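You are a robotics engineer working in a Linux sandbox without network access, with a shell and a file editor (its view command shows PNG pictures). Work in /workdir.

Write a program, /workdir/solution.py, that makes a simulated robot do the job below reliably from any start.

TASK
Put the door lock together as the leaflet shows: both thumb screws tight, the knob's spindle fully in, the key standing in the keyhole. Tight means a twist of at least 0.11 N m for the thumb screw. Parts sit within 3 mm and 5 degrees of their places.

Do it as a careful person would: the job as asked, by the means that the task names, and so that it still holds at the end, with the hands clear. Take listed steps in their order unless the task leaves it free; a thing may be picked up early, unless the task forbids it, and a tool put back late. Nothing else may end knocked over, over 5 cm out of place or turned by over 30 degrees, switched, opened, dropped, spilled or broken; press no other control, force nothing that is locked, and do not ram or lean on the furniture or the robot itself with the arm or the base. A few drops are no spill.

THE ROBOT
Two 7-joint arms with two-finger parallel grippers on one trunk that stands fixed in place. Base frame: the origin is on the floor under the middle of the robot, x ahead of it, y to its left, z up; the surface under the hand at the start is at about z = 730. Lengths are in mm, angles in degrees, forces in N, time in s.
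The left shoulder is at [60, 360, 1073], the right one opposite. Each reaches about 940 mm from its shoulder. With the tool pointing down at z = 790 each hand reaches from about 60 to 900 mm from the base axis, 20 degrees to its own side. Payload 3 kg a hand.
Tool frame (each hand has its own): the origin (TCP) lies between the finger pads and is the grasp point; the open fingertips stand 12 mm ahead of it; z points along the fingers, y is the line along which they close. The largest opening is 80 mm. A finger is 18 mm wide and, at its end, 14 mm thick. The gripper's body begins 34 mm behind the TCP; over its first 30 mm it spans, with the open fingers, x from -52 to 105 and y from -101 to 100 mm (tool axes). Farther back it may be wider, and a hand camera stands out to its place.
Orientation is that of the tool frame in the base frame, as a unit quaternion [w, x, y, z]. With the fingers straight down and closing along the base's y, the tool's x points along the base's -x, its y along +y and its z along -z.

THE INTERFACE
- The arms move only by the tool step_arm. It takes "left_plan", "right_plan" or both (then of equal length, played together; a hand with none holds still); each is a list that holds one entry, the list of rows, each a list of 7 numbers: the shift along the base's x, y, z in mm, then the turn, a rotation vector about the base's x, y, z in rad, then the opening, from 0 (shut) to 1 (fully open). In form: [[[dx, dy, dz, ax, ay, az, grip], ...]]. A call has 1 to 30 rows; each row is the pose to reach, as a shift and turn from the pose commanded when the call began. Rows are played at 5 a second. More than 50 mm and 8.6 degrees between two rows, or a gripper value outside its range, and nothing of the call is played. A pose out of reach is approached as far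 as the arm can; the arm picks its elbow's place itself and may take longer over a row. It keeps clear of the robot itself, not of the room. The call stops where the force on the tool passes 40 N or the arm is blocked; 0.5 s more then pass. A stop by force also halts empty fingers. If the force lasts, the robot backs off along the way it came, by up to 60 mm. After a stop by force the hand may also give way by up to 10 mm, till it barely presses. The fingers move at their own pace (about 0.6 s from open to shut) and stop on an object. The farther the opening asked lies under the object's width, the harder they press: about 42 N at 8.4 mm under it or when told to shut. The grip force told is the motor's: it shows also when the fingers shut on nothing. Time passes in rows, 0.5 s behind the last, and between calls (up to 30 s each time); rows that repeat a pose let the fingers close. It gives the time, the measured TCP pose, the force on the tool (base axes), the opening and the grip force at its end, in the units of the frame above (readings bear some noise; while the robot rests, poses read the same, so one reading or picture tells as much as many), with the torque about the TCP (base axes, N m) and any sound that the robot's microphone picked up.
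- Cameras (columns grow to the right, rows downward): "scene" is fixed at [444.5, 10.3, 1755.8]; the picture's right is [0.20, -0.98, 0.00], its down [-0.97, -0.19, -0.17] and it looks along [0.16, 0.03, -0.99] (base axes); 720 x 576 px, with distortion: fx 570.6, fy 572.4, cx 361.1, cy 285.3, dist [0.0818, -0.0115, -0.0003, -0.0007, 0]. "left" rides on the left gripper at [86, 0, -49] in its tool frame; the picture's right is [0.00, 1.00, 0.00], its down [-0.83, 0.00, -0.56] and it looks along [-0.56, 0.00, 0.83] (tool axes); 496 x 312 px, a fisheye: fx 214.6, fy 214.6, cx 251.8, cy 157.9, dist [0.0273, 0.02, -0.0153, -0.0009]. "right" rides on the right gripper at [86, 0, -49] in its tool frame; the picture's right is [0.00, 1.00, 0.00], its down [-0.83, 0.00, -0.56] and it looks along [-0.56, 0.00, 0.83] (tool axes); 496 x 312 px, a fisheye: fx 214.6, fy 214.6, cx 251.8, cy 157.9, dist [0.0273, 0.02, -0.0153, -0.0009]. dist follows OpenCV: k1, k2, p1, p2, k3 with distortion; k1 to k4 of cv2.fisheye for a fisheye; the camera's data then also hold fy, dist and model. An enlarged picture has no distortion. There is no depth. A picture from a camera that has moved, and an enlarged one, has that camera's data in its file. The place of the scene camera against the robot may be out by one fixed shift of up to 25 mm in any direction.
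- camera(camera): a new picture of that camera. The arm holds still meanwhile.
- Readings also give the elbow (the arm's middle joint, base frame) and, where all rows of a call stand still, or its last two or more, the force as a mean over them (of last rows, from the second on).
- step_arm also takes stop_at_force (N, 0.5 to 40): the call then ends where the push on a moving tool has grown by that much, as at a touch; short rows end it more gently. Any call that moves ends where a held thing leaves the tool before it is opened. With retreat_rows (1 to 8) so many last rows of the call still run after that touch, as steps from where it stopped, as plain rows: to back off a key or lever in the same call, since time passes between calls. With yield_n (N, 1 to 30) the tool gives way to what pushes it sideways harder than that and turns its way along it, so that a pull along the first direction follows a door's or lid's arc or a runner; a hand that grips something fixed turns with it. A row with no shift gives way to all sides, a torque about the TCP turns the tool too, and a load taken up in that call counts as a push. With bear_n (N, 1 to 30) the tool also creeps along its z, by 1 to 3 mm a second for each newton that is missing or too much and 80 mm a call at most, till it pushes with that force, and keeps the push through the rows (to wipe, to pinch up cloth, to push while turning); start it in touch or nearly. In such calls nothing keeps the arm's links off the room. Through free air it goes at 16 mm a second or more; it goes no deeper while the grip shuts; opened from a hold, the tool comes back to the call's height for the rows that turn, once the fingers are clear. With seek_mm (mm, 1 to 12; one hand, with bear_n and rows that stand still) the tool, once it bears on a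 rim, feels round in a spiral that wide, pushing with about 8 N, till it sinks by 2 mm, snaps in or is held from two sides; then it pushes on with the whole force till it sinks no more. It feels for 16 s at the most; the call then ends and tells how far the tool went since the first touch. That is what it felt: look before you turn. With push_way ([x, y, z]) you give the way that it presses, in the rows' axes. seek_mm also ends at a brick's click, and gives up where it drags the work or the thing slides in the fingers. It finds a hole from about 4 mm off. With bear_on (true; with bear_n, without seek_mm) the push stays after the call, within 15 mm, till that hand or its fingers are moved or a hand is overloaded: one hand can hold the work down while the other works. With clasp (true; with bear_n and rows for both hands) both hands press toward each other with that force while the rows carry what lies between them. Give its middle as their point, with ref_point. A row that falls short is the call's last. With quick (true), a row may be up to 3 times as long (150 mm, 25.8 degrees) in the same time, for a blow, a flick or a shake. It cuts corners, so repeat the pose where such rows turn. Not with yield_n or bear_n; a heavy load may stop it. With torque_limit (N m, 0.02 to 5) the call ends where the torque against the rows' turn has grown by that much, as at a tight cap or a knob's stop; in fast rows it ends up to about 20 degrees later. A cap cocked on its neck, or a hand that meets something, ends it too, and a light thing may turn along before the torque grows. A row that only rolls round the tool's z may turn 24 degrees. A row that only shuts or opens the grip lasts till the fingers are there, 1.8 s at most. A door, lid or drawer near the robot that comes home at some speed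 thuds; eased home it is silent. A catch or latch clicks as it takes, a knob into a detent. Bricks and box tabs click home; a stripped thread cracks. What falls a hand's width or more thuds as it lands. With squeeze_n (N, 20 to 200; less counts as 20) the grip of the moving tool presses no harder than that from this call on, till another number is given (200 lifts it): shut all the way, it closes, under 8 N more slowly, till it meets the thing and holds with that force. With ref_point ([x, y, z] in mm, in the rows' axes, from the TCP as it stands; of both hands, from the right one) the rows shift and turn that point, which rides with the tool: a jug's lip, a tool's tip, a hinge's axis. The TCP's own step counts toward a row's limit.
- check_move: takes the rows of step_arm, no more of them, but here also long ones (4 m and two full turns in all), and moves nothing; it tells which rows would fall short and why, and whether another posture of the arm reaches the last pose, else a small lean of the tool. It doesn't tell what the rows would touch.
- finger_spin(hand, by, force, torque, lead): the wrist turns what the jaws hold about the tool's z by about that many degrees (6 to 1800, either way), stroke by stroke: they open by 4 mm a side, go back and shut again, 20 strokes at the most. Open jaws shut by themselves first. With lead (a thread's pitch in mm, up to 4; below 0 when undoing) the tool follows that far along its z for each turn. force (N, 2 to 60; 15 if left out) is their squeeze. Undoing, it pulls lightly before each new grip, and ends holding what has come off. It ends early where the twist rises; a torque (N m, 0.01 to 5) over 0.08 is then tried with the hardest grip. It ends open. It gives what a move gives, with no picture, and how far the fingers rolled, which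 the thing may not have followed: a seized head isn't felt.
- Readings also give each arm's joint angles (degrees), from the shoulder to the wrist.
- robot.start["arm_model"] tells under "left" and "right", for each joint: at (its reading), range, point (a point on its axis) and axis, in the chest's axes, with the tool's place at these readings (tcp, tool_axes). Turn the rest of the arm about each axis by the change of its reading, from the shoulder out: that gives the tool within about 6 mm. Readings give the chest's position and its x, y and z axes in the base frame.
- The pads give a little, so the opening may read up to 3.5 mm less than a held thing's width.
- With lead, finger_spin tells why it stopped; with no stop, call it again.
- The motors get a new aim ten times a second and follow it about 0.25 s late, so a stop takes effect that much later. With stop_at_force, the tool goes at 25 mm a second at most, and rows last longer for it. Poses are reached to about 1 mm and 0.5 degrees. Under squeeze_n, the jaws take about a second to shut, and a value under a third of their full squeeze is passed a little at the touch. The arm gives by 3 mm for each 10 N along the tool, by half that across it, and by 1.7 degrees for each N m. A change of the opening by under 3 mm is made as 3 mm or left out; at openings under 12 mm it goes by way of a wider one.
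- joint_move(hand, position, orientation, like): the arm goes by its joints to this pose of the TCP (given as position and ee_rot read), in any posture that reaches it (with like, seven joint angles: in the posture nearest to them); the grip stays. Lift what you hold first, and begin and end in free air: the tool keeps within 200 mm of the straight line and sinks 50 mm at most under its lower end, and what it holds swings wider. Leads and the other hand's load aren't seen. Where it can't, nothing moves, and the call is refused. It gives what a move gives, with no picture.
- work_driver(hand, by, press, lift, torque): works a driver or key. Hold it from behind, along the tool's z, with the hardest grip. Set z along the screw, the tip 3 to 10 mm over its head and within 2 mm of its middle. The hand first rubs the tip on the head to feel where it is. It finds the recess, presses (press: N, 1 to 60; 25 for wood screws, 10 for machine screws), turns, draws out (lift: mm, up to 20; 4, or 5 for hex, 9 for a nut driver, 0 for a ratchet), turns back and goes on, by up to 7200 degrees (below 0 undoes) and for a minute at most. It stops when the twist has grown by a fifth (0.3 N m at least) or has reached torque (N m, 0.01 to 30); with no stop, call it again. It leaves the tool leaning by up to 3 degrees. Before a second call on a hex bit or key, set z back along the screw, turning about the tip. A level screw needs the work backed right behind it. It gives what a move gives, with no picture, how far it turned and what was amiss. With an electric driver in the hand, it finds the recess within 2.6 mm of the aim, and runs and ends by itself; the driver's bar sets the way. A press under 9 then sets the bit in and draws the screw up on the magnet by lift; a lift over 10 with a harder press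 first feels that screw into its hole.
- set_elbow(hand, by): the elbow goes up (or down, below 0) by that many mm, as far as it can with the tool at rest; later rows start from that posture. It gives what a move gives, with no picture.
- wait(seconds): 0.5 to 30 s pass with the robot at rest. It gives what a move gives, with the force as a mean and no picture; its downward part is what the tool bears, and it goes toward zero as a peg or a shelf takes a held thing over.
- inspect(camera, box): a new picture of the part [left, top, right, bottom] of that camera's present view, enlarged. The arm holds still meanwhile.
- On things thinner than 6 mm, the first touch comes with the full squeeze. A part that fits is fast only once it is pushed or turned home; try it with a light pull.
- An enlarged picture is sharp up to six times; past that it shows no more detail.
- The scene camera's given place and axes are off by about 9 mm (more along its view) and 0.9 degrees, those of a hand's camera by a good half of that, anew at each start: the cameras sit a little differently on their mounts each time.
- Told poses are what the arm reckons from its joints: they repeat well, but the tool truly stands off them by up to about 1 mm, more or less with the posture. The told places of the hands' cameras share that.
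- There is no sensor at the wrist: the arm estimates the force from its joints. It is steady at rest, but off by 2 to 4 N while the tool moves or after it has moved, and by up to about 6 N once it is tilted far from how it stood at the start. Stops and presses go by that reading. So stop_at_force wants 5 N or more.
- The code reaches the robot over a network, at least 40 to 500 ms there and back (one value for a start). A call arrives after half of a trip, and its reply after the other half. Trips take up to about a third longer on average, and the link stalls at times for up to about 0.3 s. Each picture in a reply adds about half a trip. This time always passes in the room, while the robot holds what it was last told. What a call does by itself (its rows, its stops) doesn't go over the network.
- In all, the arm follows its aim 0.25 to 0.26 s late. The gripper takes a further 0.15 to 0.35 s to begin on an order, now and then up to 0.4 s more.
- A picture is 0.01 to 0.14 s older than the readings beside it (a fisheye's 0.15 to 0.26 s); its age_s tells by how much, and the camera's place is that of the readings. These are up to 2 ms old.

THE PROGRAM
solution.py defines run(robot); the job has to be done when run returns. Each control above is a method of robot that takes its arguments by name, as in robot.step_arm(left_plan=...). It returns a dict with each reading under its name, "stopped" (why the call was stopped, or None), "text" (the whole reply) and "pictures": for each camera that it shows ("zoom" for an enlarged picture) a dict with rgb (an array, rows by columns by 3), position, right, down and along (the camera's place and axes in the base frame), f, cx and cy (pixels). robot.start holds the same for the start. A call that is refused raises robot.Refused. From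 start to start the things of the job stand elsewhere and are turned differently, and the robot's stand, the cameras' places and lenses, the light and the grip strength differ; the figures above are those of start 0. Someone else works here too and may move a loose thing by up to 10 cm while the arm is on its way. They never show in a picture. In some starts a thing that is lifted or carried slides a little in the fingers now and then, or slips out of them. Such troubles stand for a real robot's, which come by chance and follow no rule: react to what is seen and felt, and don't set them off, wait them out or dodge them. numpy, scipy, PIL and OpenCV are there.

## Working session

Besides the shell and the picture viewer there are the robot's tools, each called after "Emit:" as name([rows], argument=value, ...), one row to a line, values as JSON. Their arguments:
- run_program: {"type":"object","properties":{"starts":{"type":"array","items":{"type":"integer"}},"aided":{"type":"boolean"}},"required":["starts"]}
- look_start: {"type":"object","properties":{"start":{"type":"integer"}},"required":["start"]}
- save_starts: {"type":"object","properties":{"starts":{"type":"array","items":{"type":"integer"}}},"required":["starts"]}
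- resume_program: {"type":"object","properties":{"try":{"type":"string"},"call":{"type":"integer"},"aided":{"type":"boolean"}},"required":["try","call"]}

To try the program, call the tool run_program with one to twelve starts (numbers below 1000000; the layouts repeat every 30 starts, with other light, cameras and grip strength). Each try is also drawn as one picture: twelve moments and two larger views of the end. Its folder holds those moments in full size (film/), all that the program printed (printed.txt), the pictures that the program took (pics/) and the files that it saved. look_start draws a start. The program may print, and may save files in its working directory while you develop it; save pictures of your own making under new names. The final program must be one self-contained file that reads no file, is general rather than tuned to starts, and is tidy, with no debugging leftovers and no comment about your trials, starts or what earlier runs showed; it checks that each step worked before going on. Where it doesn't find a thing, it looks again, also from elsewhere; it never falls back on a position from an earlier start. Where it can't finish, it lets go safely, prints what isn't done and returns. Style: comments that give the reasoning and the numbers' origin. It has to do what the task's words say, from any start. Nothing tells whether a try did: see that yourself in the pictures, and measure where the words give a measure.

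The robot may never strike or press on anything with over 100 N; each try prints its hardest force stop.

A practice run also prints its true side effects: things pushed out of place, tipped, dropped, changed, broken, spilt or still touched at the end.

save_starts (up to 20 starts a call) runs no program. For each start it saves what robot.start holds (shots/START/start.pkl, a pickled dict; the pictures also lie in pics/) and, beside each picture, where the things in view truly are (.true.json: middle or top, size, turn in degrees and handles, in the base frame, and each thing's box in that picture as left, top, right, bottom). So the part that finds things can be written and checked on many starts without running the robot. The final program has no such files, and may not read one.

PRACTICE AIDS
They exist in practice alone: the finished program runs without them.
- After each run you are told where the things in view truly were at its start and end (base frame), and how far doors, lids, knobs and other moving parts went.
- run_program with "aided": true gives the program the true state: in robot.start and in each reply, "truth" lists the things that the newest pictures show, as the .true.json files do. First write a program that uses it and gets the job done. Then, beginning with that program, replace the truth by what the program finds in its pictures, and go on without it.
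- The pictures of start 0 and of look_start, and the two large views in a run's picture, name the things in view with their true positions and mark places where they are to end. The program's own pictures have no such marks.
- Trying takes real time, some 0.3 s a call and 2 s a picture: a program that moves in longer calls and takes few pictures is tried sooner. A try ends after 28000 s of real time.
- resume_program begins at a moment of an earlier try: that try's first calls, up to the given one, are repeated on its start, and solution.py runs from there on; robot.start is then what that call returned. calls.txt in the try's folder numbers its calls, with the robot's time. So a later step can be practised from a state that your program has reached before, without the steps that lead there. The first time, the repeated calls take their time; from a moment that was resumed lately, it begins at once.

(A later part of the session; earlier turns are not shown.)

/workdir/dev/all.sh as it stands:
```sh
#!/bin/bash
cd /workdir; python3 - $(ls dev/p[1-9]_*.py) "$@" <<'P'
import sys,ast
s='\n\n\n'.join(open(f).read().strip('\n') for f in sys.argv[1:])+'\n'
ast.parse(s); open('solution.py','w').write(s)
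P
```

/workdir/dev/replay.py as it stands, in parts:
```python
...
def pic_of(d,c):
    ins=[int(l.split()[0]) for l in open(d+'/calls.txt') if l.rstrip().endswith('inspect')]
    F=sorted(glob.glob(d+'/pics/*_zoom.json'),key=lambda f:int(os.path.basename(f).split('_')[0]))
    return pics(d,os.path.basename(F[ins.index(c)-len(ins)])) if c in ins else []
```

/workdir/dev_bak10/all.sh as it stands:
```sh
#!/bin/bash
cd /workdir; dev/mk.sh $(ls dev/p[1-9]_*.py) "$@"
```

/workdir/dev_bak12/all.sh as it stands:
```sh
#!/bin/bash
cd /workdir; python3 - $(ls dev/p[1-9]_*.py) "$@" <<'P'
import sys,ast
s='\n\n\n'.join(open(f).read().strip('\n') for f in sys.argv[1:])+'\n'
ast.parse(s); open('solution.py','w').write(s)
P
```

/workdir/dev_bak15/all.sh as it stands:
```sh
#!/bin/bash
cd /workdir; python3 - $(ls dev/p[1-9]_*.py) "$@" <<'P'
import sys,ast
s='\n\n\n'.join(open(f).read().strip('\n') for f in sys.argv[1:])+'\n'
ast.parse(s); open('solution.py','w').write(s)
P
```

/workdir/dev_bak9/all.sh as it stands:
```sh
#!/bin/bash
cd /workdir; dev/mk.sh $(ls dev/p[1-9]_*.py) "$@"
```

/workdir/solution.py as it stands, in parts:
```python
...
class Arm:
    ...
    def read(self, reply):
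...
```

```bash
cd /workdir; sed -n 110,410p dev/p5_plan.py
```

```text
    @property
    def middle(self):
        return apply(self.T, self.shape.middle)

    @property
    def points(self):
        return apply(self.T, self.kind.skin)

    def depth(self, points, margin):
        """How far the points would have to rise to pass over this thing grown sideways by margin."""
        if self.mapped is not self.T and (self.mapped is None or gap(self.mapped, self.T, self.kind.skin) > 0.2):
            self.first, heights, _ = self.shape.relief(self.T, self.cell, border=22)
            self.mapped, self.maps = self.T, {0: heights}
        if margin not in self.maps:
            disc = cv2.getStructuringElement(cv2.MORPH_ELLIPSE, (2 * math.ceil(margin / self.cell) + 1,) * 2)
            self.maps[margin] = cv2.dilate(self.maps[0], disc)
        heights = self.maps[margin]
        i, j = (np.rint(points[:, :2] / self.cell).astype(int) - self.first).T
        over = (i >= 0) & (j >= 0) & (i < heights.shape[1]) & (j < heights.shape[0])
        return (heights[j[over], i[over]] - points[over, 2]).max(initial=-1e3)


class Move:
    """One arm takes a thing by a grasp, opened to opening, and lets go of it at goal (drop mm above it)."""

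    def __init__(self, cost, arm, grasp, opening, goal=None, drop=0):
        self.cost, self.arm, self.grasp, self.opening, self.goal, self.drop = cost, arm, grasp, opening, goal, drop


class Bench:
    """The table and what is known to be on it."""

    def __init__(self, arms, table):
        self.arms, self.table, self.things = arms, table, []
        self.outline = None  # of the table top
        self.reserved = None  # room in which nothing is to be set down
        self.unrest, self.dice = 0, np.random.default_rng(1)

    def whim(self):
        """A random cost, so that a way which has failed twice is not chosen again and again."""
        return self.unrest * self.dice.random()

    def all(self, name):
        return [thing for thing in self.things if thing.name == name]

    def near(self, points, within, skip=()):
        low, high = points[:, :2].min(0), points[:, :2].max(0)
        return [thing for thing in self.things if thing not in skip and
                norm(thing.middle[:2] - np.clip(thing.middle[:2], low, high)) < thing.shape.radius + within]

    def depth(self, points, margin, skip=()):
        """How far the points would have to rise to clear the table and, by margin, all things but skip."""
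        return max([self.table - points[:, 2].min()] +
                   [thing.depth(points, margin) for thing in self.near(points, margin, skip)])

    def inset(self, points):
        """How far the points lie inside the table's edge."""
        hull = cv2.convexHull(np.float32(points[:, :2]))[:, 0]
        return min(cv2.pointPolygonTest(self.outline, (float(x), float(y)), True) for x, y in hull)

    def room(self, T, width, skip, gaps):
        """(cost, opening) for a hand that comes straight down to T around skip, or None if there is no room.
        gaps are the spaces beside each pad to try; tight ones go with small margins and cost more."""
        if tilt_of(T) < 94:
            return None
        body = apply(T, HAND_POINTS)
        for cost, side, margin in zip((0, 1.5, 4), gaps, (4, 2, 1)):
            if (self.depth(apply(T, finger_points(width + 2 * side)), margin, skip) < -0.75
                    and self.depth(body, 2 + 3 * margin, skip) < -1 - margin):
                return cost, width + 2 * side
        return None

    def strain(self, arm, T):
        """The cost of working near the end of the reach; infinite beyond it, or where a leaning wrist has no room."""
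        spare = min(arm.spare(T), arm.spare(raised(T, 40)))
        if spare < 1 or (tilt_of(T) < 155 and self.depth(arm.wrist(T), 10) > -12):
            return math.inf
        return max(0.0, 15 - spare) / 2

    def usable(self, thing):
        """The grasps whose fingers meet the thing, as it lies, at the meant faces only."""
        return [grasp for grasp in thing.kind.grasps if tilt_of(thing.T @ grasp.T) >= 130 and thing.depth(
            apply(thing.T @ grasp.T, np.r_[finger_points(grasp.width + 2.6), HAND_POINTS]), 0) < 0]

    def improvised(self, thing):
        """Grasps for a thing that lies anyhow: from above around one of its spans, as deep as the fingers get."""
        grasps, axes = [], thing.T[:3, :3]
        level = np.cross(axes[:, 2], [1e-6, 0, 1])
        around = circle(1, n=16) @ [level, np.cross(axes[:, 2], level)] / norm(level)
        for rank, (a, b, width, across) in enumerate(thing.kind.spans):
            span, length = apply(thing.T, np.linspace(a, b, 20)), norm(np.subtract(b, a))
            # The pads reach from -6 to 12 mm, and have to pass a round thing's axis by 2 mm.
            lines, front = (around, 10) if across is None else ((axes[:, across], -axes[:, across]), 12.5)
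            # With the closing line over 27 degrees off level, the palm's end would be under the fingertips.
            lines = [line for line in lines if abs(line[2]) < 0.46]
            fingers = np.r_[finger_points(width + 2.6), finger_points(width + 4)]
            for (x, y, z), lean, shift in itertools.product(lines, LEANS, np.linspace(-1, 1, 7) * (length / 2 + 5)):
                T = (pose(*span.mean(0), math.degrees(math.atan2(-x, y)), 0, math.degrees(math.asin(z)))
                     @ pose(shift, pitch=180 + lean) @ pose(z=-3))
                tips, body = apply(T, fingers), apply(T, HAND_POINTS)
                T = raised(T, max(0, thing.depth(np.r_[tips, body], 0) + 0.3,
                                  self.depth(tips, 1, [thing]) + 0.8, self.depth(body, 5, [thing]) + 2.1))
                aside, off, ahead = apply(inv(T), span).T
                held = length * np.mean((np.abs(aside) < 9) & (np.abs(off) < 2) & (ahead > -6) & (ahead < front))
                if held > 3.5:
                    cost = 4 + 2 * rank + abs(lean) / 20 + 8 * max(0, 1 - held / min(length, 12))
                    grasps.append(Grasp(inv(thing.T) @ T, width, cost))
        return grasps

    def snatches(self, thing):
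        """The last resort: any level pinch whose pads meet the thing opposite each other
        (within 22 degrees of the closing line, which friction holds with ease)."""
        grasps, points = [], apply(thing.T, thing.shape.skin(1))
        for heading, lean in itertools.product(range(0, 360, 15), (0, 25, -25)):
            frame = hand_at(thing.middle, yaw_of(thing.T) + heading, lean)
            local = apply(inv(frame), points)
            asides = np.arange(local[:, 0].min() - 5, local[:, 0].max() + 6, 4)
            for aside, deep in itertools.product(asides, (2, 3.5, 5, 8, 12)):
                slab = local[np.abs(local[:, 0] - aside) < 9]
                tips = slab[:, 2].min() + deep
                slab = slab[slab[:, 2] < tips]
                low, high = slab[:, 1].min(), slab[:, 1].max()
                # Where the pads touch, leaving out their outermost millimetre, from which a thing would slip.
                slab = slab[(np.abs(slab[:, 0] - aside) < 8) & (slab[:, 2] < tips - 1)]
                one, other = (slab[np.abs(slab[:, 1] - side) < 0.3][:, ::2] for side in (low, high))
                if 2 < high - low < 70 and len(one) and len(other):
                    skew = cdist(one, other).min() / (high - low)
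                    T = frame @ pose(aside, (low + high) / 2, tips - TIP)
                    if skew < 0.4 and thing.depth(apply(T, np.r_[finger_points(high - low + 2.6), HAND_POINTS]), 0) < 0:
                        grasps.append(Grasp(inv(thing.T) @ T, high - low, 12 + 10 * skew + abs(aside) / 5 - deep / 3))
        return grasps

    def takes(self, thing):
        """Ways to take a thing where it lies, the best first."""
        moves = []
        for grasps in (self.usable, self.improvised, self.snatches):
            for grasp in grasps(thing):
                strains = [math.inf if arm.load else self.strain(arm, thing.T @ grasp.T) for arm in self.arms]
                room = min(strains) < math.inf and self.room(thing.T @ grasp.T, grasp.width, [thing], (4.5, 3, 2))
                if room:
                    moves += [Move(grasp.cost + room[0] + strain + self.whim(), arm, grasp, room[1])
                              for arm, strain in zip(self.arms, strains) if strain < math.inf]
            if moves and (tilt_of(thing.T) < 8 or grasps != self.usable):
                break
        return sorted(moves, key=lambda move: move.cost)

    def release(self, arm, thing, grasp, goal, drops, gone=()):
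        """(cost, drop) of letting go of thing at goal, or None."""
        options = []
        for drop in drops:
            T = raised(goal, drop) @ grasp.T
            strain = self.strain(arm, T)
            room = strain < math.inf and self.room(T, grasp.width, [thing, *gone], (1.5, 1.2, 1))
            if room:
                options.append((strain + room[0] + 0.6 * drop, drop))
        return min(options, default=None)

    def cheapest(self, thing, takes, goals, drops, gone=()):
        """The best Move that ends at one of the goals, or None."""
        best = None
        for take in takes:
            for goal in goals:
                if best and take.cost >= best.cost:
                    return best
                release = self.release(take.arm, thing, take.grasp, goal, drops, gone)
                if release and (not best or take.cost + release[0] < best.cost):
                    best = Move(take.cost + release[0], take.arm, take.grasp, take.opening, goal, release[1])
        return best

    def free_places(self, thing, rest, around):
        """Poses of thing, lying as rest says, with 12 mm of bare table about it; those near around first."""
        lying = pose(*-apply(rest, thing.shape.middle)[:2]) @ rest
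        low, high = self.outline.reshape(-1, 2).min(0), self.outline.reshape(-1, 2).max(0)
        spots = np.mgrid[low[0]:high[0]:30, low[1]:high[1]:30].reshape(2, -1).T
        for x, y in spots[np.argsort(np.linalg.norm(spots - around[:2], axis=1))]:
            centre = np.array([[x, y, self.table + 1]])
            if self.inset(centre) > 25 and self.depth(centre, 20, [thing]) < 0 and min(
                    norm((centre[0] - arm.shoulder)[:2]) for arm in self.arms) < 830:
                for yaw in range(0, 360, 45):
                    T = pose(x, y, self.table, yaw) @ lying
                    points = apply(raised(T, 1), thing.kind.skin)
                    shadow = points * [1, 1, 0] + [0, 0, self.table + 1]
                    if (self.inset(points) > 15 and self.depth(shadow, 12, [thing]) < 0 and not self.covers(thing, T)
                            and not (self.reserved and self.reserved.depth(shadow, 0) > 0)):
                        yield T

    def covers(self, thing, T, others=None):
        """Whether the outline of thing at T goes around the middle of another."""
        hull = cv2.convexHull(np.float32(apply(T, thing.kind.skin)[:, :2]))
        return any(cv2.pointPolygonTest(hull, tuple(map(float, other.middle[:2])), False) > 0
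                   for other in others or self.things if other is not thing)

    def detour(self, thing, takes, around, onward=lambda T: 0, rest=np.eye(4)):
        """The best Move to a free place on the table. onward(T) tells the cost of going on from there."""
        best, found = None, 0
        for T in itertools.islice(self.free_places(thing, rest, around), 400):
            later = onward(T) + norm(T[:2, 3] - around[:2]) / 100 + self.whim()
            if later < (best.cost if best else math.inf):
                move = self.cheapest(thing, takes[:16], [T], (0.5, 2.5, 4.5))
                if move and (not best or move.cost + later < best.cost):
                    best, move.cost = move, move.cost + later
            found += best is not None
            if found > 40:
                break
        return best

    def clearing(self, thing, arms):
        """A spot near by that has free table all around it and lies well within the reach of one of the arms."""
        spots = np.mgrid[500:900:20, -500:500:20].reshape(2, -1).T
        free = cdist(spots, np.vstack([other.points[::3, :2] for other in self.things if other is not thing])).min(1)
        free = np.minimum(free, [1.5 * self.inset(spot[None]) for spot in spots])
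        far = cdist(spots, [arm.shoulder[:2] for arm in arms]).min(1)
        way = np.linalg.norm(spots - thing.middle[:2], axis=1)
        return spots[np.argmin(np.maximum(130 - free, 0) + np.maximum(far - 620, 0) / 2 + way / 15)]

    def righting(self, thing, takes, ups=None):
        """The Move that turns a thing as far toward its proper lie (one of ups pointing up) as the hand's room
        over the table allows. Let go there, it tips the rest of the way, or into a lie that is nearer to it."""
        ups = next(np.array(given) for given in (ups, thing.kind.lies, [(0, 0, 1)]) if given is not None)
        lean, roll = np.radians(np.mgrid[-60:85:3, -60:61:4].reshape(2, -1))
        skyward = np.c_[np.sin(lean) * np.cos(roll), np.sin(roll), -np.cos(lean) * np.cos(roll)]  # in the tool frame
        body, options = (HAND_POINTS @ skyward.T).min(0), []
        for take in takes:
            lowest = (apply(inv(take.grasp.T), thing.shape.points) @ skyward.T).min(0)
            fingers = (finger_points(take.grasp.width + 3)[::2] @ skyward.T).min(0)
            own = skyward @ take.grasp.T[:3, :3].T
            miss = np.degrees(np.arccos(np.clip((own @ ups.T).max(1), -1, 1))) + 4 * skyward[:, 2]
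            miss[(fingers < lowest) | (body < lowest + 3) | (skyward[:, 2] > -0.1)] = np.inf
            options.append((miss.min() + take.cost, take, own[miss.argmin()]))
        around = self.clearing(thing, [take.arm for take in takes] or self.arms)
        moves = (self.detour(thing, [take], around, rest=thing.shape.resting(up))
                 for _, take, up in sorted(options, key=lambda option: option[0])[:6])
        return next((move for move in moves if move), None)

    def route(self, thing, seats):
        """(move, whether it ends at one of the seats): the way there, or else to a place for a better hold."""
        kind, takes = thing.kind, self.takes(thing)
        if kind.lies is not None:
            direct = self.cheapest(thing, takes, seats, kind.drops)
            offer = next((take for take in takes if thing.name == "key" and offers_bow(take.grasp)), None)
            return direct or offer or self.righting(thing, takes), bool(direct)
        grasps = [grasp for grasp in kind.grasps if kind.goes_in_by(grasp)]
        direct = self.cheapest(thing, [take for take in takes if kind.goes_in_by(take.grasp)], seats, kind.drops)
        if direct and direct.cost < 9:
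            return direct, True
        endings = []
        for grasp, arm in itertools.product(grasps, self.arms):
            ending = len(endings) < 24 and self.cheapest(thing, [Move(grasp.cost, arm, grasp, 0)], seats, kind.drops)
            endings += [ending] if ending else []
        endings.sort(key=lambda ending: ending.cost)

        def onward(T):
            least = math.inf
            for ending in endings:
                cost = ending.cost + self.strain(ending.arm, T @ ending.grasp.T)
                room = cost < least and self.room(T @ ending.grasp.T, ending.grasp.width, [thing], (4.5, 3, 2))
                least = min(least, cost + room[0]) if room else least
            return least

        if not endings or not takes:
            return direct, True
        detour = tilt_of(thing.T) < 80 and self.detour(thing, takes, (thing.middle + seats[0][:3, 3]) / 2, onward)
        if direct and not (detour and detour.cost - takes[0].cost + 5 < direct.cost):
            return direct, True
        return detour or self.righting(thing, takes), False

    def workplace(self, case):
        """(pose, loose things in the way) for the case: in both arms' reach, with room for the hand about it."""
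        floor = cloud(12, (-80, 104, -59, 66, 1), (-80, 104, -59, 66, 1.1))  # the case, and fingers at the noses
        grips = np.array([(*at, 30) for at in (*BOSSES, HUB, KEYHOLE, (87, -13), (87, 34))])
        others = [thing for thing in self.things if thing is not case and thing.seat is None]
        # The palm passes 48 mm over the table and reaches 116 mm from the TCP.
        tall = [(thing, thing.points[thing.points[:, 2] > self.table + 48][::3, :2]) for thing in others]
        places = [case.T] + [pose(x, y, self.table, yaw) for x in range(540, 740, 12)
                             for y in range(-180, 181, 15) for yaw in range(0, 360, 30)]
        ranked = []
        for T in places:
            # At the table's height an upright hand gets 798 mm from its shoulder (see Arm.spare).
            spare = 798 - cdist(apply(T, grips)[:, :2], [arm.shoulder[:2] for arm in self.arms]).max()
            if spare > 0:
                carrying = 0 if T is case.T else 4 + norm(T[:2, 3] - case.T[:2, 3]) / 100
                ranked.append((max(0, 30 - spare) / 3 + carrying, T))
        best, takes = (math.inf, None, []), self.takes(case)[:10]
        for cost, T in sorted(ranked, key=lambda entry: entry[0]):
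            if cost >= best[0]:
                break
            cost += max(0, 20 - self.inset(apply(T, floor * [0.95, 0.9, 1]))) ** 2 / 20
            apart = {thing: cdist(apply(T, grips)[:, :2], top).min(1) for thing, top in tall if len(top)}
            cramped = {thing: max(0, 135 - distances.min()) / 4 if distances[:2].min() > 112 else math.inf
                       for thing, distances in apart.items()}
            cost += sum(value for thing, value in cramped.items() if thing.name != "knob")
            if cost < best[0]:
                blocking = [thing for thing in self.near(apply(T, floor), 10, [case])
                            if thing in others and thing.depth(apply(T, floor), 8) > 0]
                blocking += [thing for thing, value in cramped.items() if thing.name == "knob" and value > 3]
                cost += sum(8 if thing.name in LOOSE else math.inf for thing in set(blocking))
                if cost < best[0] and (T is case.T or self.cheapest(case, takes, [T], [0], blocking)):
                    best = cost, T, list(dict.fromkeys(blocking))
        return best[1:]
```

```bash
cd /workdir; dev/all.sh; wc -l solution.py; python3 -m pyflakes solution.py 2>&1 | head; grep -n -i -E "\b(trial|trials|run [0-9]|start [0-9]|debug|earlier run|practice|open\(|pickle|truth)\b" solution.py; python3 - <<'E'
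import ast,re,collections
s=open('/workdir/solution.py').read(); t=ast.parse(s)
names=[n.name for n in ast.walk(t) if isinstance(n,(ast.FunctionDef,ast.ClassDef))]
for n in t.body:
    if isinstance(n,ast.Assign):
        for x in ast.walk(n.targets[0]):
            if isinstance(x,ast.Name): names.append(x.id)
    if isinstance(n,(ast.Import,ast.ImportFrom)): names+=[a.asname or a.name for a in n.names]
print([n for n in set(names) if len(re.findall(r'\b'+re.escape(n)+r'\b',s))<2])
print(max(map(len,s.split('\n'))))
E
```

```text
2386 solution.py
python3.13: No module named pyflakes
[]
120
```

Emit:
run_program(starts=[331,362,394,425,457,488,519,552], aided=false)

```text
start 331: the program ran to its end; ended at 1028 s after 658 calls; force stops 0; side effects: none; picture: runs/049_start331/film.png
truly, at the start (base frame, mm): lock case middle [693.0, 50.0, 742.0], turned 122.0 degrees; dead bolt middle [599.0, 369.0, 737.0], turned -68.0 degrees; latch bolt middle [689.0, 338.0, 737.0], turned 98.0 degrees; square-holed follower middle [686.0, -128.0, 739.0], turned -162.0 degrees; latch spring middle [611.0, 224.0, 737.0], turned -9.0 degrees; lock lever middle [782.0, 335.0, 751.0], turned 0.0 degrees; lock lever middle [782.0, 280.0, 751.0], turned 0.0 degrees; lock lever middle [782.0, 225.0, 751.0], turned 0.0 degrees; lock cover middle [815.0, -306.0, 746.0], turned -88.0 degrees; door knob middle [567.0, -213.0, 767.0], turned 50.0 degrees; iron key middle [675.0, -305.0, 774.0], turned -108.0 degrees; thumb screw middle [703.0, -219.0, 767.0], turned -108.0 degrees; thumb screw middle [689.0, -262.0, 767.0], turned -108.0 degrees; screw holder middle [680.0, -290.0, 748.0], turned -108.0 degrees; cover holder middle [811.0, -188.0, 739.0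], turned -93.0 degrees; lever holder middle [785.0, 280.0, 740.0], turned -90.0 degrees
truly, at the end (base frame, mm): lock case middle [667.0, 41.0, 742.0], turned -92.0 degrees; dead bolt middle [651.0, 12.0, 740.0], turned -92.0 degrees; latch bolt middle [699.0, 23.0, 740.0], turned -92.0 degrees; square-holed follower middle [688.0, 76.0, 742.0], turned -92.0 degrees; latch spring middle [684.0, 21.0, 740.0], turned -92.0 degrees; lock lever middle [654.0, 32.0, 737.0], turned -91.0 degrees; lock lever middle [654.0, 32.0, 740.0], turned -91.0 degrees; lock lever middle [654.0, 32.0, 743.0], turned -91.0 degrees; lock cover middle [667.0, 41.0, 758.0], turned -92.0 degrees; door knob middle [683.0, 75.0, 773.0], turned -2.0 degrees; iron key middle [633.0, 34.0, 771.0], turned -92.0 degrees; thumb screw middle [675.0, -20.0, 754.0], turned -94.0 degrees; thumb screw middle [632.0, 102.0, 754.0], turned -64.0 degrees; screw holder middle [680.0, -290.0, 748.0], turned -108.0 degrees
The lock is put together.

start 362: the program ran to its end; ended at 1135 s after 599 calls; force stops 0; side effects: none; picture: runs/049_start362/film.png
truly, at the start (base frame, mm): lock case middle [660.0, 32.0, 742.0], turned -12.0 degrees; dead bolt middle [643.0, 430.0, 737.0], turned -90.0 degrees; latch bolt middle [692.0, 203.0, 737.0], turned -122.0 degrees; square-holed follower middle [602.0, 140.0, 739.0], turned 75.0 degrees; latch spring middle [811.0, -49.0, 737.0], turned -132.0 degrees; lock lever middle [806.0, 282.0, 751.0], turned 13.0 degrees; lock lever middle [818.0, 228.0, 751.0], turned 13.0 degrees; lock lever middle [830.0, 174.0, 751.0], turned 13.0 degrees; lock cover middle [791.0, -194.0, 755.0], turned -100.0 degrees; door knob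 middle [574.0, -149.0, 767.0], turned 9.0 degrees; iron key middle [660.0, -207.0, 774.0], turned -97.0 degrees; thumb screw middle [670.0, -118.0, 767.0], turned -97.0 degrees; thumb screw middle [665.0, -162.0, 767.0], turned -97.0 degrees; screw holder middle [662.0, -192.0, 748.0], turned -97.0 degrees; lever holder middle [821.0, 229.0, 740.0], turned -77.0 degrees; cover holder middle [814.0, -210.0, 739.0], turned -106.0 degrees
truly, at the end (base frame, mm): lock case middle [658.0, 11.0, 742.0], turned 91.0 degrees; dead bolt middle [672.0, 41.0, 740.0], turned 92.0 degrees; latch bolt middle [625.0, 26.0, 740.0], turned 91.0 degrees; square-holed follower middle [638.0, -25.0, 742.0], turned 92.0 degrees; latch spring middle [640.0, 30.0, 740.0], turned 92.0 degrees; lock lever middle [671.0, 20.0, 737.0], turned 91.0 degrees; lock lever middle [671.0, 20.0, 740.0], turned 91.0 degrees; lock lever middle [671.0, 20.0, 743.0], turned 91.0 degrees; lock cover middle [658.0, 12.0, 758.0], turned 92.0 degrees; door knob middle [643.0, -25.0, 773.0], turned -178.0 degrees; iron key middle [690.0, 21.0, 771.0], turned 91.0 degrees; thumb screw middle [646.0, 71.0, 754.0], turned 150.0 degrees; thumb screw middle [696.0, -48.0, 754.0], turned 92.0 degrees
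Trying again: the right hand did not get where it was sent (stopped in row 5 (right hand): the held thing left the tool; the commanded pose is now the measured one).
The lock is put together.

start 394: the program ran to its end; ended at 1244 s after 763 calls; force stops 0; side effects: none; picture: runs/049_start394/film.png
truly, at the start (base frame, mm): lock case middle [695.0, -34.0, 742.0], turned 153.0 degrees; dead bolt middle [669.0, 186.0, 737.0], turned -92.0 degrees; latch bolt middle [735.0, 247.0, 737.0], turned -96.0 degrees; square-holed follower middle [686.0, 86.0, 739.0], turned 177.0 degrees; latch spring middle [890.0, 86.0, 737.0], turned -10.0 degrees; lock lever middle [820.0, 268.0, 751.0], turned 19.0 degrees; lock lever middle [838.0, 215.0, 751.0], turned 19.0 degrees; lock lever middle [855.0, 163.0, 751.0], turned 19.0 degrees; lock cover middle [857.0, -361.0, 746.0], turned 84.0 degrees; door knob middle [712.0, -481.0, 767.0], turned -34.0 degrees; iron key middle [638.0, -293.0, 774.0], turned -105.0 degrees; thumb screw middle [662.0, -207.0, 767.0], turned -105.0 degrees; thumb screw middle [650.0, -250.0, 767.0], turned -105.0 degrees; screw holder middle [642.0, -279.0, 748.0], turned -105.0 degrees; lever holder middle [841.0, 217.0, 740.0], turned -71.0 degrees; cover holder middle [844.0, -237.0, 739.0], turned -86.0 degrees
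truly, at the end (base frame, mm): lock case middle [684.0, -32.0, 742.0], turned -179.0 degrees; dead bolt middle [654.0, -17.0, 740.0], turned -179.0 degrees; latch bolt middle [668.0, -64.0, 740.0], turned -179.0 degrees; square-holed follower middle [720.0, -52.0, 742.0], turned -178.0 degrees; lock lever middle [675.0, -19.0, 737.0], turned -179.0 degrees; lock lever middle [675.0, -19.0, 740.0], turned -180.0 degrees; lock lever middle [675.0, -19.0, 743.0], turned -180.0 degrees; lock cover middle [683.0, -32.0, 758.0], turned -179.0 degrees; door knob middle [720.0, -48.0, 773.0], turned -88.0 degrees; iron key middle [675.0, 2.0, 771.0], turned -178.0 degrees; thumb screw middle [624.0, -43.0, 754.0], turned -178.0 degrees; thumb screw middle [743.0, 6.0, 754.0], turned 179.0 degrees; screw holder middle [641.0, -281.0, 748.0], turned -105.0 degrees
Trying again: the cover is not where it was.
The lock is put together.

start 425: the program ran to its end; ended at 1131 s after 627 calls; force stops 0; side effects: none; picture: runs/049_start425/film.png
truly, at the start (base frame, mm): lock case middle [668.0, -136.0, 742.0], turned 179.0 degrees; dead bolt middle [595.0, 76.0, 737.0], turned 85.0 degrees; latch bolt middle [672.0, 182.0, 737.0], turned -94.0 degrees; square-holed follower middle [795.0, 49.0, 739.0], turned -39.0 degrees; latch spring middle [560.0, -259.0, 737.0], turned -172.0 degrees; lock lever middle [772.0, 271.0, 751.0], turned 19.0 degrees; lock lever middle [789.0, 219.0, 751.0], turned 19.0 degrees; lock lever middle [807.0, 167.0, 751.0], turned 19.0 degrees; lock cover middle [771.0, -363.0, 750.0], turned -61.0 degrees; door knob middle [574.0, -389.0, 767.0], turned -175.0 degrees; iron key middle [639.0, -340.0, 774.0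], turned -90.0 degrees; thumb screw middle [639.0, -250.0, 767.0], turned -90.0 degrees; thumb screw middle [639.0, -295.0, 767.0], turned -90.0 degrees; screw holder middle [639.0, -325.0, 748.0], turned -90.0 degrees; lever holder middle [793.0, 220.0, 740.0], turned -71.0 degrees; cover holder middle [766.0, -281.0, 739.0], turned -82.0 degrees
truly, at the end (base frame, mm): lock case middle [636.0, -78.0, 742.0], turned 60.0 degrees; dead bolt middle [663.0, -60.0, 740.0], turned 60.0 degrees; latch bolt middle [616.0, -48.0, 740.0], turned 60.0 degrees; square-holed follower middle [600.0, -98.0, 742.0], turned 60.0 degrees; latch spring middle [631.0, -53.0, 740.0], turned 59.0 degrees; lock lever middle [651.0, -76.0, 737.0], turned 61.0 degrees; lock lever middle [651.0, -76.0, 740.0], turned 61.0 degrees; lock lever middle [651.0, -76.0, 743.0], turned 61.0 degrees; lock cover middle [636.0, -78.0, 758.0], turned 60.0 degrees; door knob middle [606.0, -101.0, 773.0], turned -120.0 degrees; iron key middle [669.0, -87.0, 771.0], turned 60.0 degrees; thumb screw middle [657.0, -21.0, 754.0], turned 58.0 degrees; thumb screw middle [638.0, -148.0, 754.0], turned 61.0 degrees; screw holder middle [639.0, -325.0, 748.0], turned -90.0 degrees
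The lock is put together.

start 457: the program ran to its end; ended at 1284 s after 688 calls; force stops 0; side effects: none; picture: runs/049_start457/film.png
truly, at the start (base frame, mm): lock case middle [649.0, -1.0, 742.0], turned 87.0 degrees; dead bolt middle [702.0, 180.0, 737.0], turned 74.0 degrees; latch bolt middle [656.0, 400.0, 737.0], turned -129.0 degrees; square-holed follower middle [599.0, 162.0, 739.0], turned -66.0 degrees; latch spring middle [808.0, 21.0, 737.0], turned 2.0 degrees; lock lever middle [803.0, 359.0, 751.0], turned -2.0 degrees; lock lever middle [800.0, 304.0, 751.0], turned -2.0 degrees; lock lever middle [798.0, 249.0, 751.0], turned -2.0 degrees; lock cover middle [791.0, -241.0, 751.0], turned -105.0 degrees; door knob middle [574.0, -297.0, 767.0], turned 89.0 degrees; iron key middle [665.0, -302.0, 774.0], turned -87.0 degrees; thumb screw middle [661.0, -212.0, 767.0], turned -87.0 degrees; thumb screw middle [663.0, -257.0, 767.0], turned -87.0 degrees; screw holder middle [664.0, -287.0, 748.0], turned -87.0 degrees; lever holder middle [804.0, 304.0, 740.0], turned -92.0 degrees; cover holder middle [794.0, -166.0, 739.0], turned -108.0 degrees
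truly, at the end (base frame, mm): lock case middle [649.0, 0.0, 742.0], turned 87.0 degrees; dead bolt middle [666.0, 28.0, 740.0], turned 87.0 degrees; latch bolt middle [618.0, 17.0, 740.0], turned 87.0 degrees; square-holed follower middle [627.0, -35.0, 742.0], turned 88.0 degrees; latch spring middle [632.0, 19.0, 740.0], turned 88.0 degrees; lock lever middle [663.0, 8.0, 737.0], turned 86.0 degrees; lock lever middle [663.0, 7.0, 740.0], turned 86.0 degrees; lock lever middle [663.0, 7.0, 743.0], turned 86.0 degrees; lock cover middle [649.0, 0.0, 758.0], turned 86.0 degrees; door knob middle [631.0, -35.0, 773.0], turned 178.0 degrees; iron key middle [682.0, 6.0, 771.0], turned 86.0 degrees; thumb screw middle [642.0, 60.0, 754.0], turned 87.0 degrees; thumb screw middle [683.0, -62.0, 754.0], turned 85.0 degrees; screw holder middle [664.0, -287.0, 748.0], turned -87.0 degrees
Trying again: the left hand did not get where it was sent (stopped in row 6 (left hand): the held thing left the tool; the commanded pose is now the measured one).
Trying again: the latch bolt is not where it was.
Trying again: the left hand did not get where it was sent (stopped in row 8 (left hand): the held thing left the tool; the commanded pose is now the measured one).
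The lock is put together.

start 488: the program ran to its end; ended at 1501 s after 824 calls; force stops 0; side effects: none; picture: runs/049_start488/film.png
truly, at the start (base frame, mm): lock case middle [786.0, 15.0, 742.0], turned 104.0 degrees; dead bolt middle [594.0, 252.0, 737.0], turned -169.0 degrees; latch bolt middle [620.0, 62.0, 737.0], turned 150.0 degrees; square-holed follower middle [685.0, 156.0, 739.0], turned 37.0 degrees; latch spring middle [860.0, -191.0, 737.0], turned -69.0 degrees; lock lever middle [781.0, 282.0, 751.0], turned -8.0 degrees; lock lever middle [773.0, 228.0, 751.0], turned -8.0 degrees; lock lever middle [765.0, 173.0, 751.0], turned -8.0 degrees; lock cover middle [772.0, -311.0, 737.0], turned 167.0 degrees; door knob middle [575.0, -382.0, 767.0], turned -87.0 degrees; iron key middle [627.0, -233.0, 774.0], turned -82.0 degrees; thumb screw middle [614.0, -144.0, 767.0], turned -82.0 degrees; thumb screw middle [621.0, -188.0, 767.0], turned -82.0 degrees; screw holder middle [625.0, -218.0, 748.0], turned -82.0 degrees; lever holder middle [777.0, 227.0, 740.0], turned -98.0 degrees; cover holder middle [770.0, -170.0, 739.0], turned -90.0 degrees
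truly, at the end (base frame, mm): lock case middle [682.0, 16.0, 742.0], turned -119.0 degrees; dead bolt middle [655.0, -2.0, 740.0], turned -118.0 degrees; latch bolt middle [703.0, -13.0, 740.0], turned -118.0 degrees; square-holed follower middle [717.0, 38.0, 742.0], turned -118.0 degrees; latch spring middle [688.0, -9.0, 740.0], turned -119.0 degrees; lock lever middle [667.0, 15.0, 737.0], turned -118.0 degrees; lock lever middle [667.0, 14.0, 740.0], turned -117.0 degrees; lock lever middle [667.0, 14.0, 743.0], turned -118.0 degrees; lock cover middle [682.0, 16.0, 758.0], turned -118.0 degrees; door knob middle [712.0, 40.0, 773.0], turned -118.0 degrees; iron key middle [649.0, 24.0, 771.0], turned -118.0 degrees; thumb screw middle [663.0, -42.0, 754.0], turned -119.0 degrees; thumb screw middle [678.0, 86.0, 754.0], turned -132.0 degrees; screw holder middle [625.0, -218.0, 748.0], turned -82.0 degrees
Trying again: the left hand did not get where it was sent (stopped in row 7 (left hand): the held thing left the tool; the commanded pose is now the measured one).
Trying again: the left hand did not get where it was sent (stopped in row 22 (left hand): the held thing left the tool; the commanded pose is now the measured one).
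Trying again: the left hand did not get where it was sent (stopped in row 4 (left hand): the held thing left the tool; the commanded pose is now the measured one).
Trying again: the left hand did not get where it was sent (stopped in row 7 (left hand): the held thing left the tool; the commanded pose is now the measured one).
The lock is put together.

start 519: the program ran to its end; ended at 1205 s after 632 calls; force stops 0; side effects: none; picture: runs/049_start519/film.png
truly, at the start (base frame, mm): lock case middle [807.0, 80.0, 742.0], turned 118.0 degrees; dead bolt middle [643.0, 352.0, 737.0], turned 72.0 degrees; latch bolt middle [657.0, 110.0, 737.0], turned 69.0 degrees; square-holed follower middle [682.0, -32.0, 739.0], turned -72.0 degrees; latch spring middle [579.0, -98.0, 737.0], turned -162.0 degrees; lock lever middle [737.0, 441.0, 751.0], turned 4.0 degrees; lock lever middle [741.0, 386.0, 751.0], turned 4.0 degrees; lock lever middle [746.0, 331.0, 751.0], turned 4.0 degrees; lock cover middle [813.0, -200.0, 750.0], turned 113.0 degrees; door knob middle [723.0, -339.0, 767.0], turned 88.0 degrees; iron key middle [680.0, -197.0, 774.0], turned -92.0 degrees; thumb screw middle [684.0, -107.0, 767.0], turned -92.0 degrees; thumb screw middle [682.0, -152.0, 767.0], turned -92.0 degrees; screw holder middle [681.0, -182.0, 748.0], turned -92.0 degrees; cover holder middle [813.0, -122.0, 739.0], turned -73.0 degrees; lever holder middle [745.0, 386.0, 740.0], turned -86.0 degrees
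truly, at the end (base frame, mm): lock case middle [670.0, 12.0, 742.0], turned 101.0 degrees; dead bolt middle [679.0, 43.0, 740.0], turned 101.0 degrees; latch bolt middle [635.0, 22.0, 740.0], turned 101.0 degrees; square-holed follower middle [657.0, -27.0, 742.0], turned 100.0 degrees; latch spring middle [649.0, 28.0, 740.0], turned 100.0 degrees; lock lever middle [682.0, 23.0, 737.0], turned 100.0 degrees; lock lever middle [682.0, 23.0, 740.0], turned 100.0 degrees; lock lever middle [682.0, 23.0, 743.0], turned 100.0 degrees; lock cover middle [671.0, 12.0, 758.0], turned 101.0 degrees; door knob middle [663.0, -26.0, 773.0], turned -170.0 degrees; iron key middle [701.0, 26.0, 771.0], turned 101.0 degrees; thumb screw middle [648.0, 69.0, 754.0], turned 154.0 degrees; thumb screw middle [718.0, -40.0, 754.0], turned 101.0 degrees; lever holder middle [745.0, 386.0, 740.0], turned -86.0 degrees
Trying again: the lock is not where it was.
The lock is put together.

start 552: the program ran to its end; ended at 1256 s after 656 calls; force stops 0; side effects: none; picture: runs/049_start552/film.png
truly, at the start (base frame, mm): lock case middle [707.0, -71.0, 742.0], turned 167.0 degrees; dead bolt middle [585.0, 245.0, 737.0], turned -136.0 degrees; latch bolt middle [674.0, 241.0, 737.0], turned -89.0 degrees; square-holed follower middle [734.0, 37.0, 739.0], turned 64.0 degrees; latch spring middle [577.0, -35.0, 737.0], turned -87.0 degrees; lock lever middle [768.0, 331.0, 751.0], turned -2.0 degrees; lock lever middle [766.0, 276.0, 751.0], turned -2.0 degrees; lock lever middle [764.0, 221.0, 751.0], turned -2.0 degrees; lock cover middle [795.0, -350.0, 747.0], turned 88.0 degrees; door knob middle [573.0, -266.0, 767.0], turned 82.0 degrees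; iron key middle [600.0, -340.0, 774.0], turned -108.0 degrees; thumb screw middle [628.0, -254.0, 767.0], turned -108.0 degrees; thumb screw middle [614.0, -297.0, 767.0], turned -108.0 degrees; screw holder middle [605.0, -325.0, 748.0], turned -108.0 degrees; cover holder middle [745.0, -244.0, 739.0], turned -71.0 degrees; lever holder middle [770.0, 276.0, 740.0], turned -92.0 degrees
truly, at the end (base frame, mm): lock case middle [649.0, 13.0, 742.0], turned 120.0 degrees; dead bolt middle [648.0, 45.0, 740.0], turned 120.0 degrees; latch bolt middle [614.0, 11.0, 740.0], turned 120.0 degrees; square-holed follower middle [649.0, -28.0, 742.0], turned 119.0 degrees; latch spring middle [625.0, 21.0, 740.0], turned 119.0 degrees; lock lever middle [656.0, 26.0, 737.0], turned 120.0 degrees; lock lever middle [656.0, 26.0, 740.0], turned 120.0 degrees; lock lever middle [656.0, 26.0, 743.0], turned 120.0 degrees; lock cover middle [649.0, 13.0, 758.0], turned 120.0 degrees; door knob middle [654.0, -25.0, 773.0], turned -151.0 degrees; iron key middle [674.0, 37.0, 771.0], turned 119.0 degrees; thumb screw middle [610.0, 60.0, 754.0], turned -151.0 degrees; thumb screw middle [711.0, -21.0, 754.0], turned 117.0 degrees; screw holder middle [605.0, -326.0, 748.0], turned -108.0 degrees
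Trying again: the right hand did not get where it was sent (stopped in row 9 (right hand): the held thing left the tool; the commanded pose is now the measured one).
The lock is put together.
```

```bash
cd /workdir/dev; cat > t83.py <<'E'
from replay import *
import sys
d=sys.argv[1]
F=sorted(glob.glob(d+'/pics/*_zoom.json'),key=lambda f:int(os.path.basename(f).split('_')[0]))
lo,hi,st=map(int,sys.argv[2:5])
ims=[]
for f in F[lo:hi:st]:
    im=cv2.resize(cv2.imread(f[:-4]+'png'),(200,200),interpolation=cv2.INTER_AREA); cv2.putText(im,os.path.basename(f)[:3],(3,15),0,.5,(255,0,255),2); ims.append(im)
ims+=[ims[0]*0]*(-len(ims)%8)
cv2.imwrite('/tmp/m.png',np.vstack([np.hstack(ims[i:i+8]) for i in range(0,len(ims),8)])); print(len(F))
E
python3 t83.py /workdir/runs/049_start394 270 398 2
```

```text
472
```

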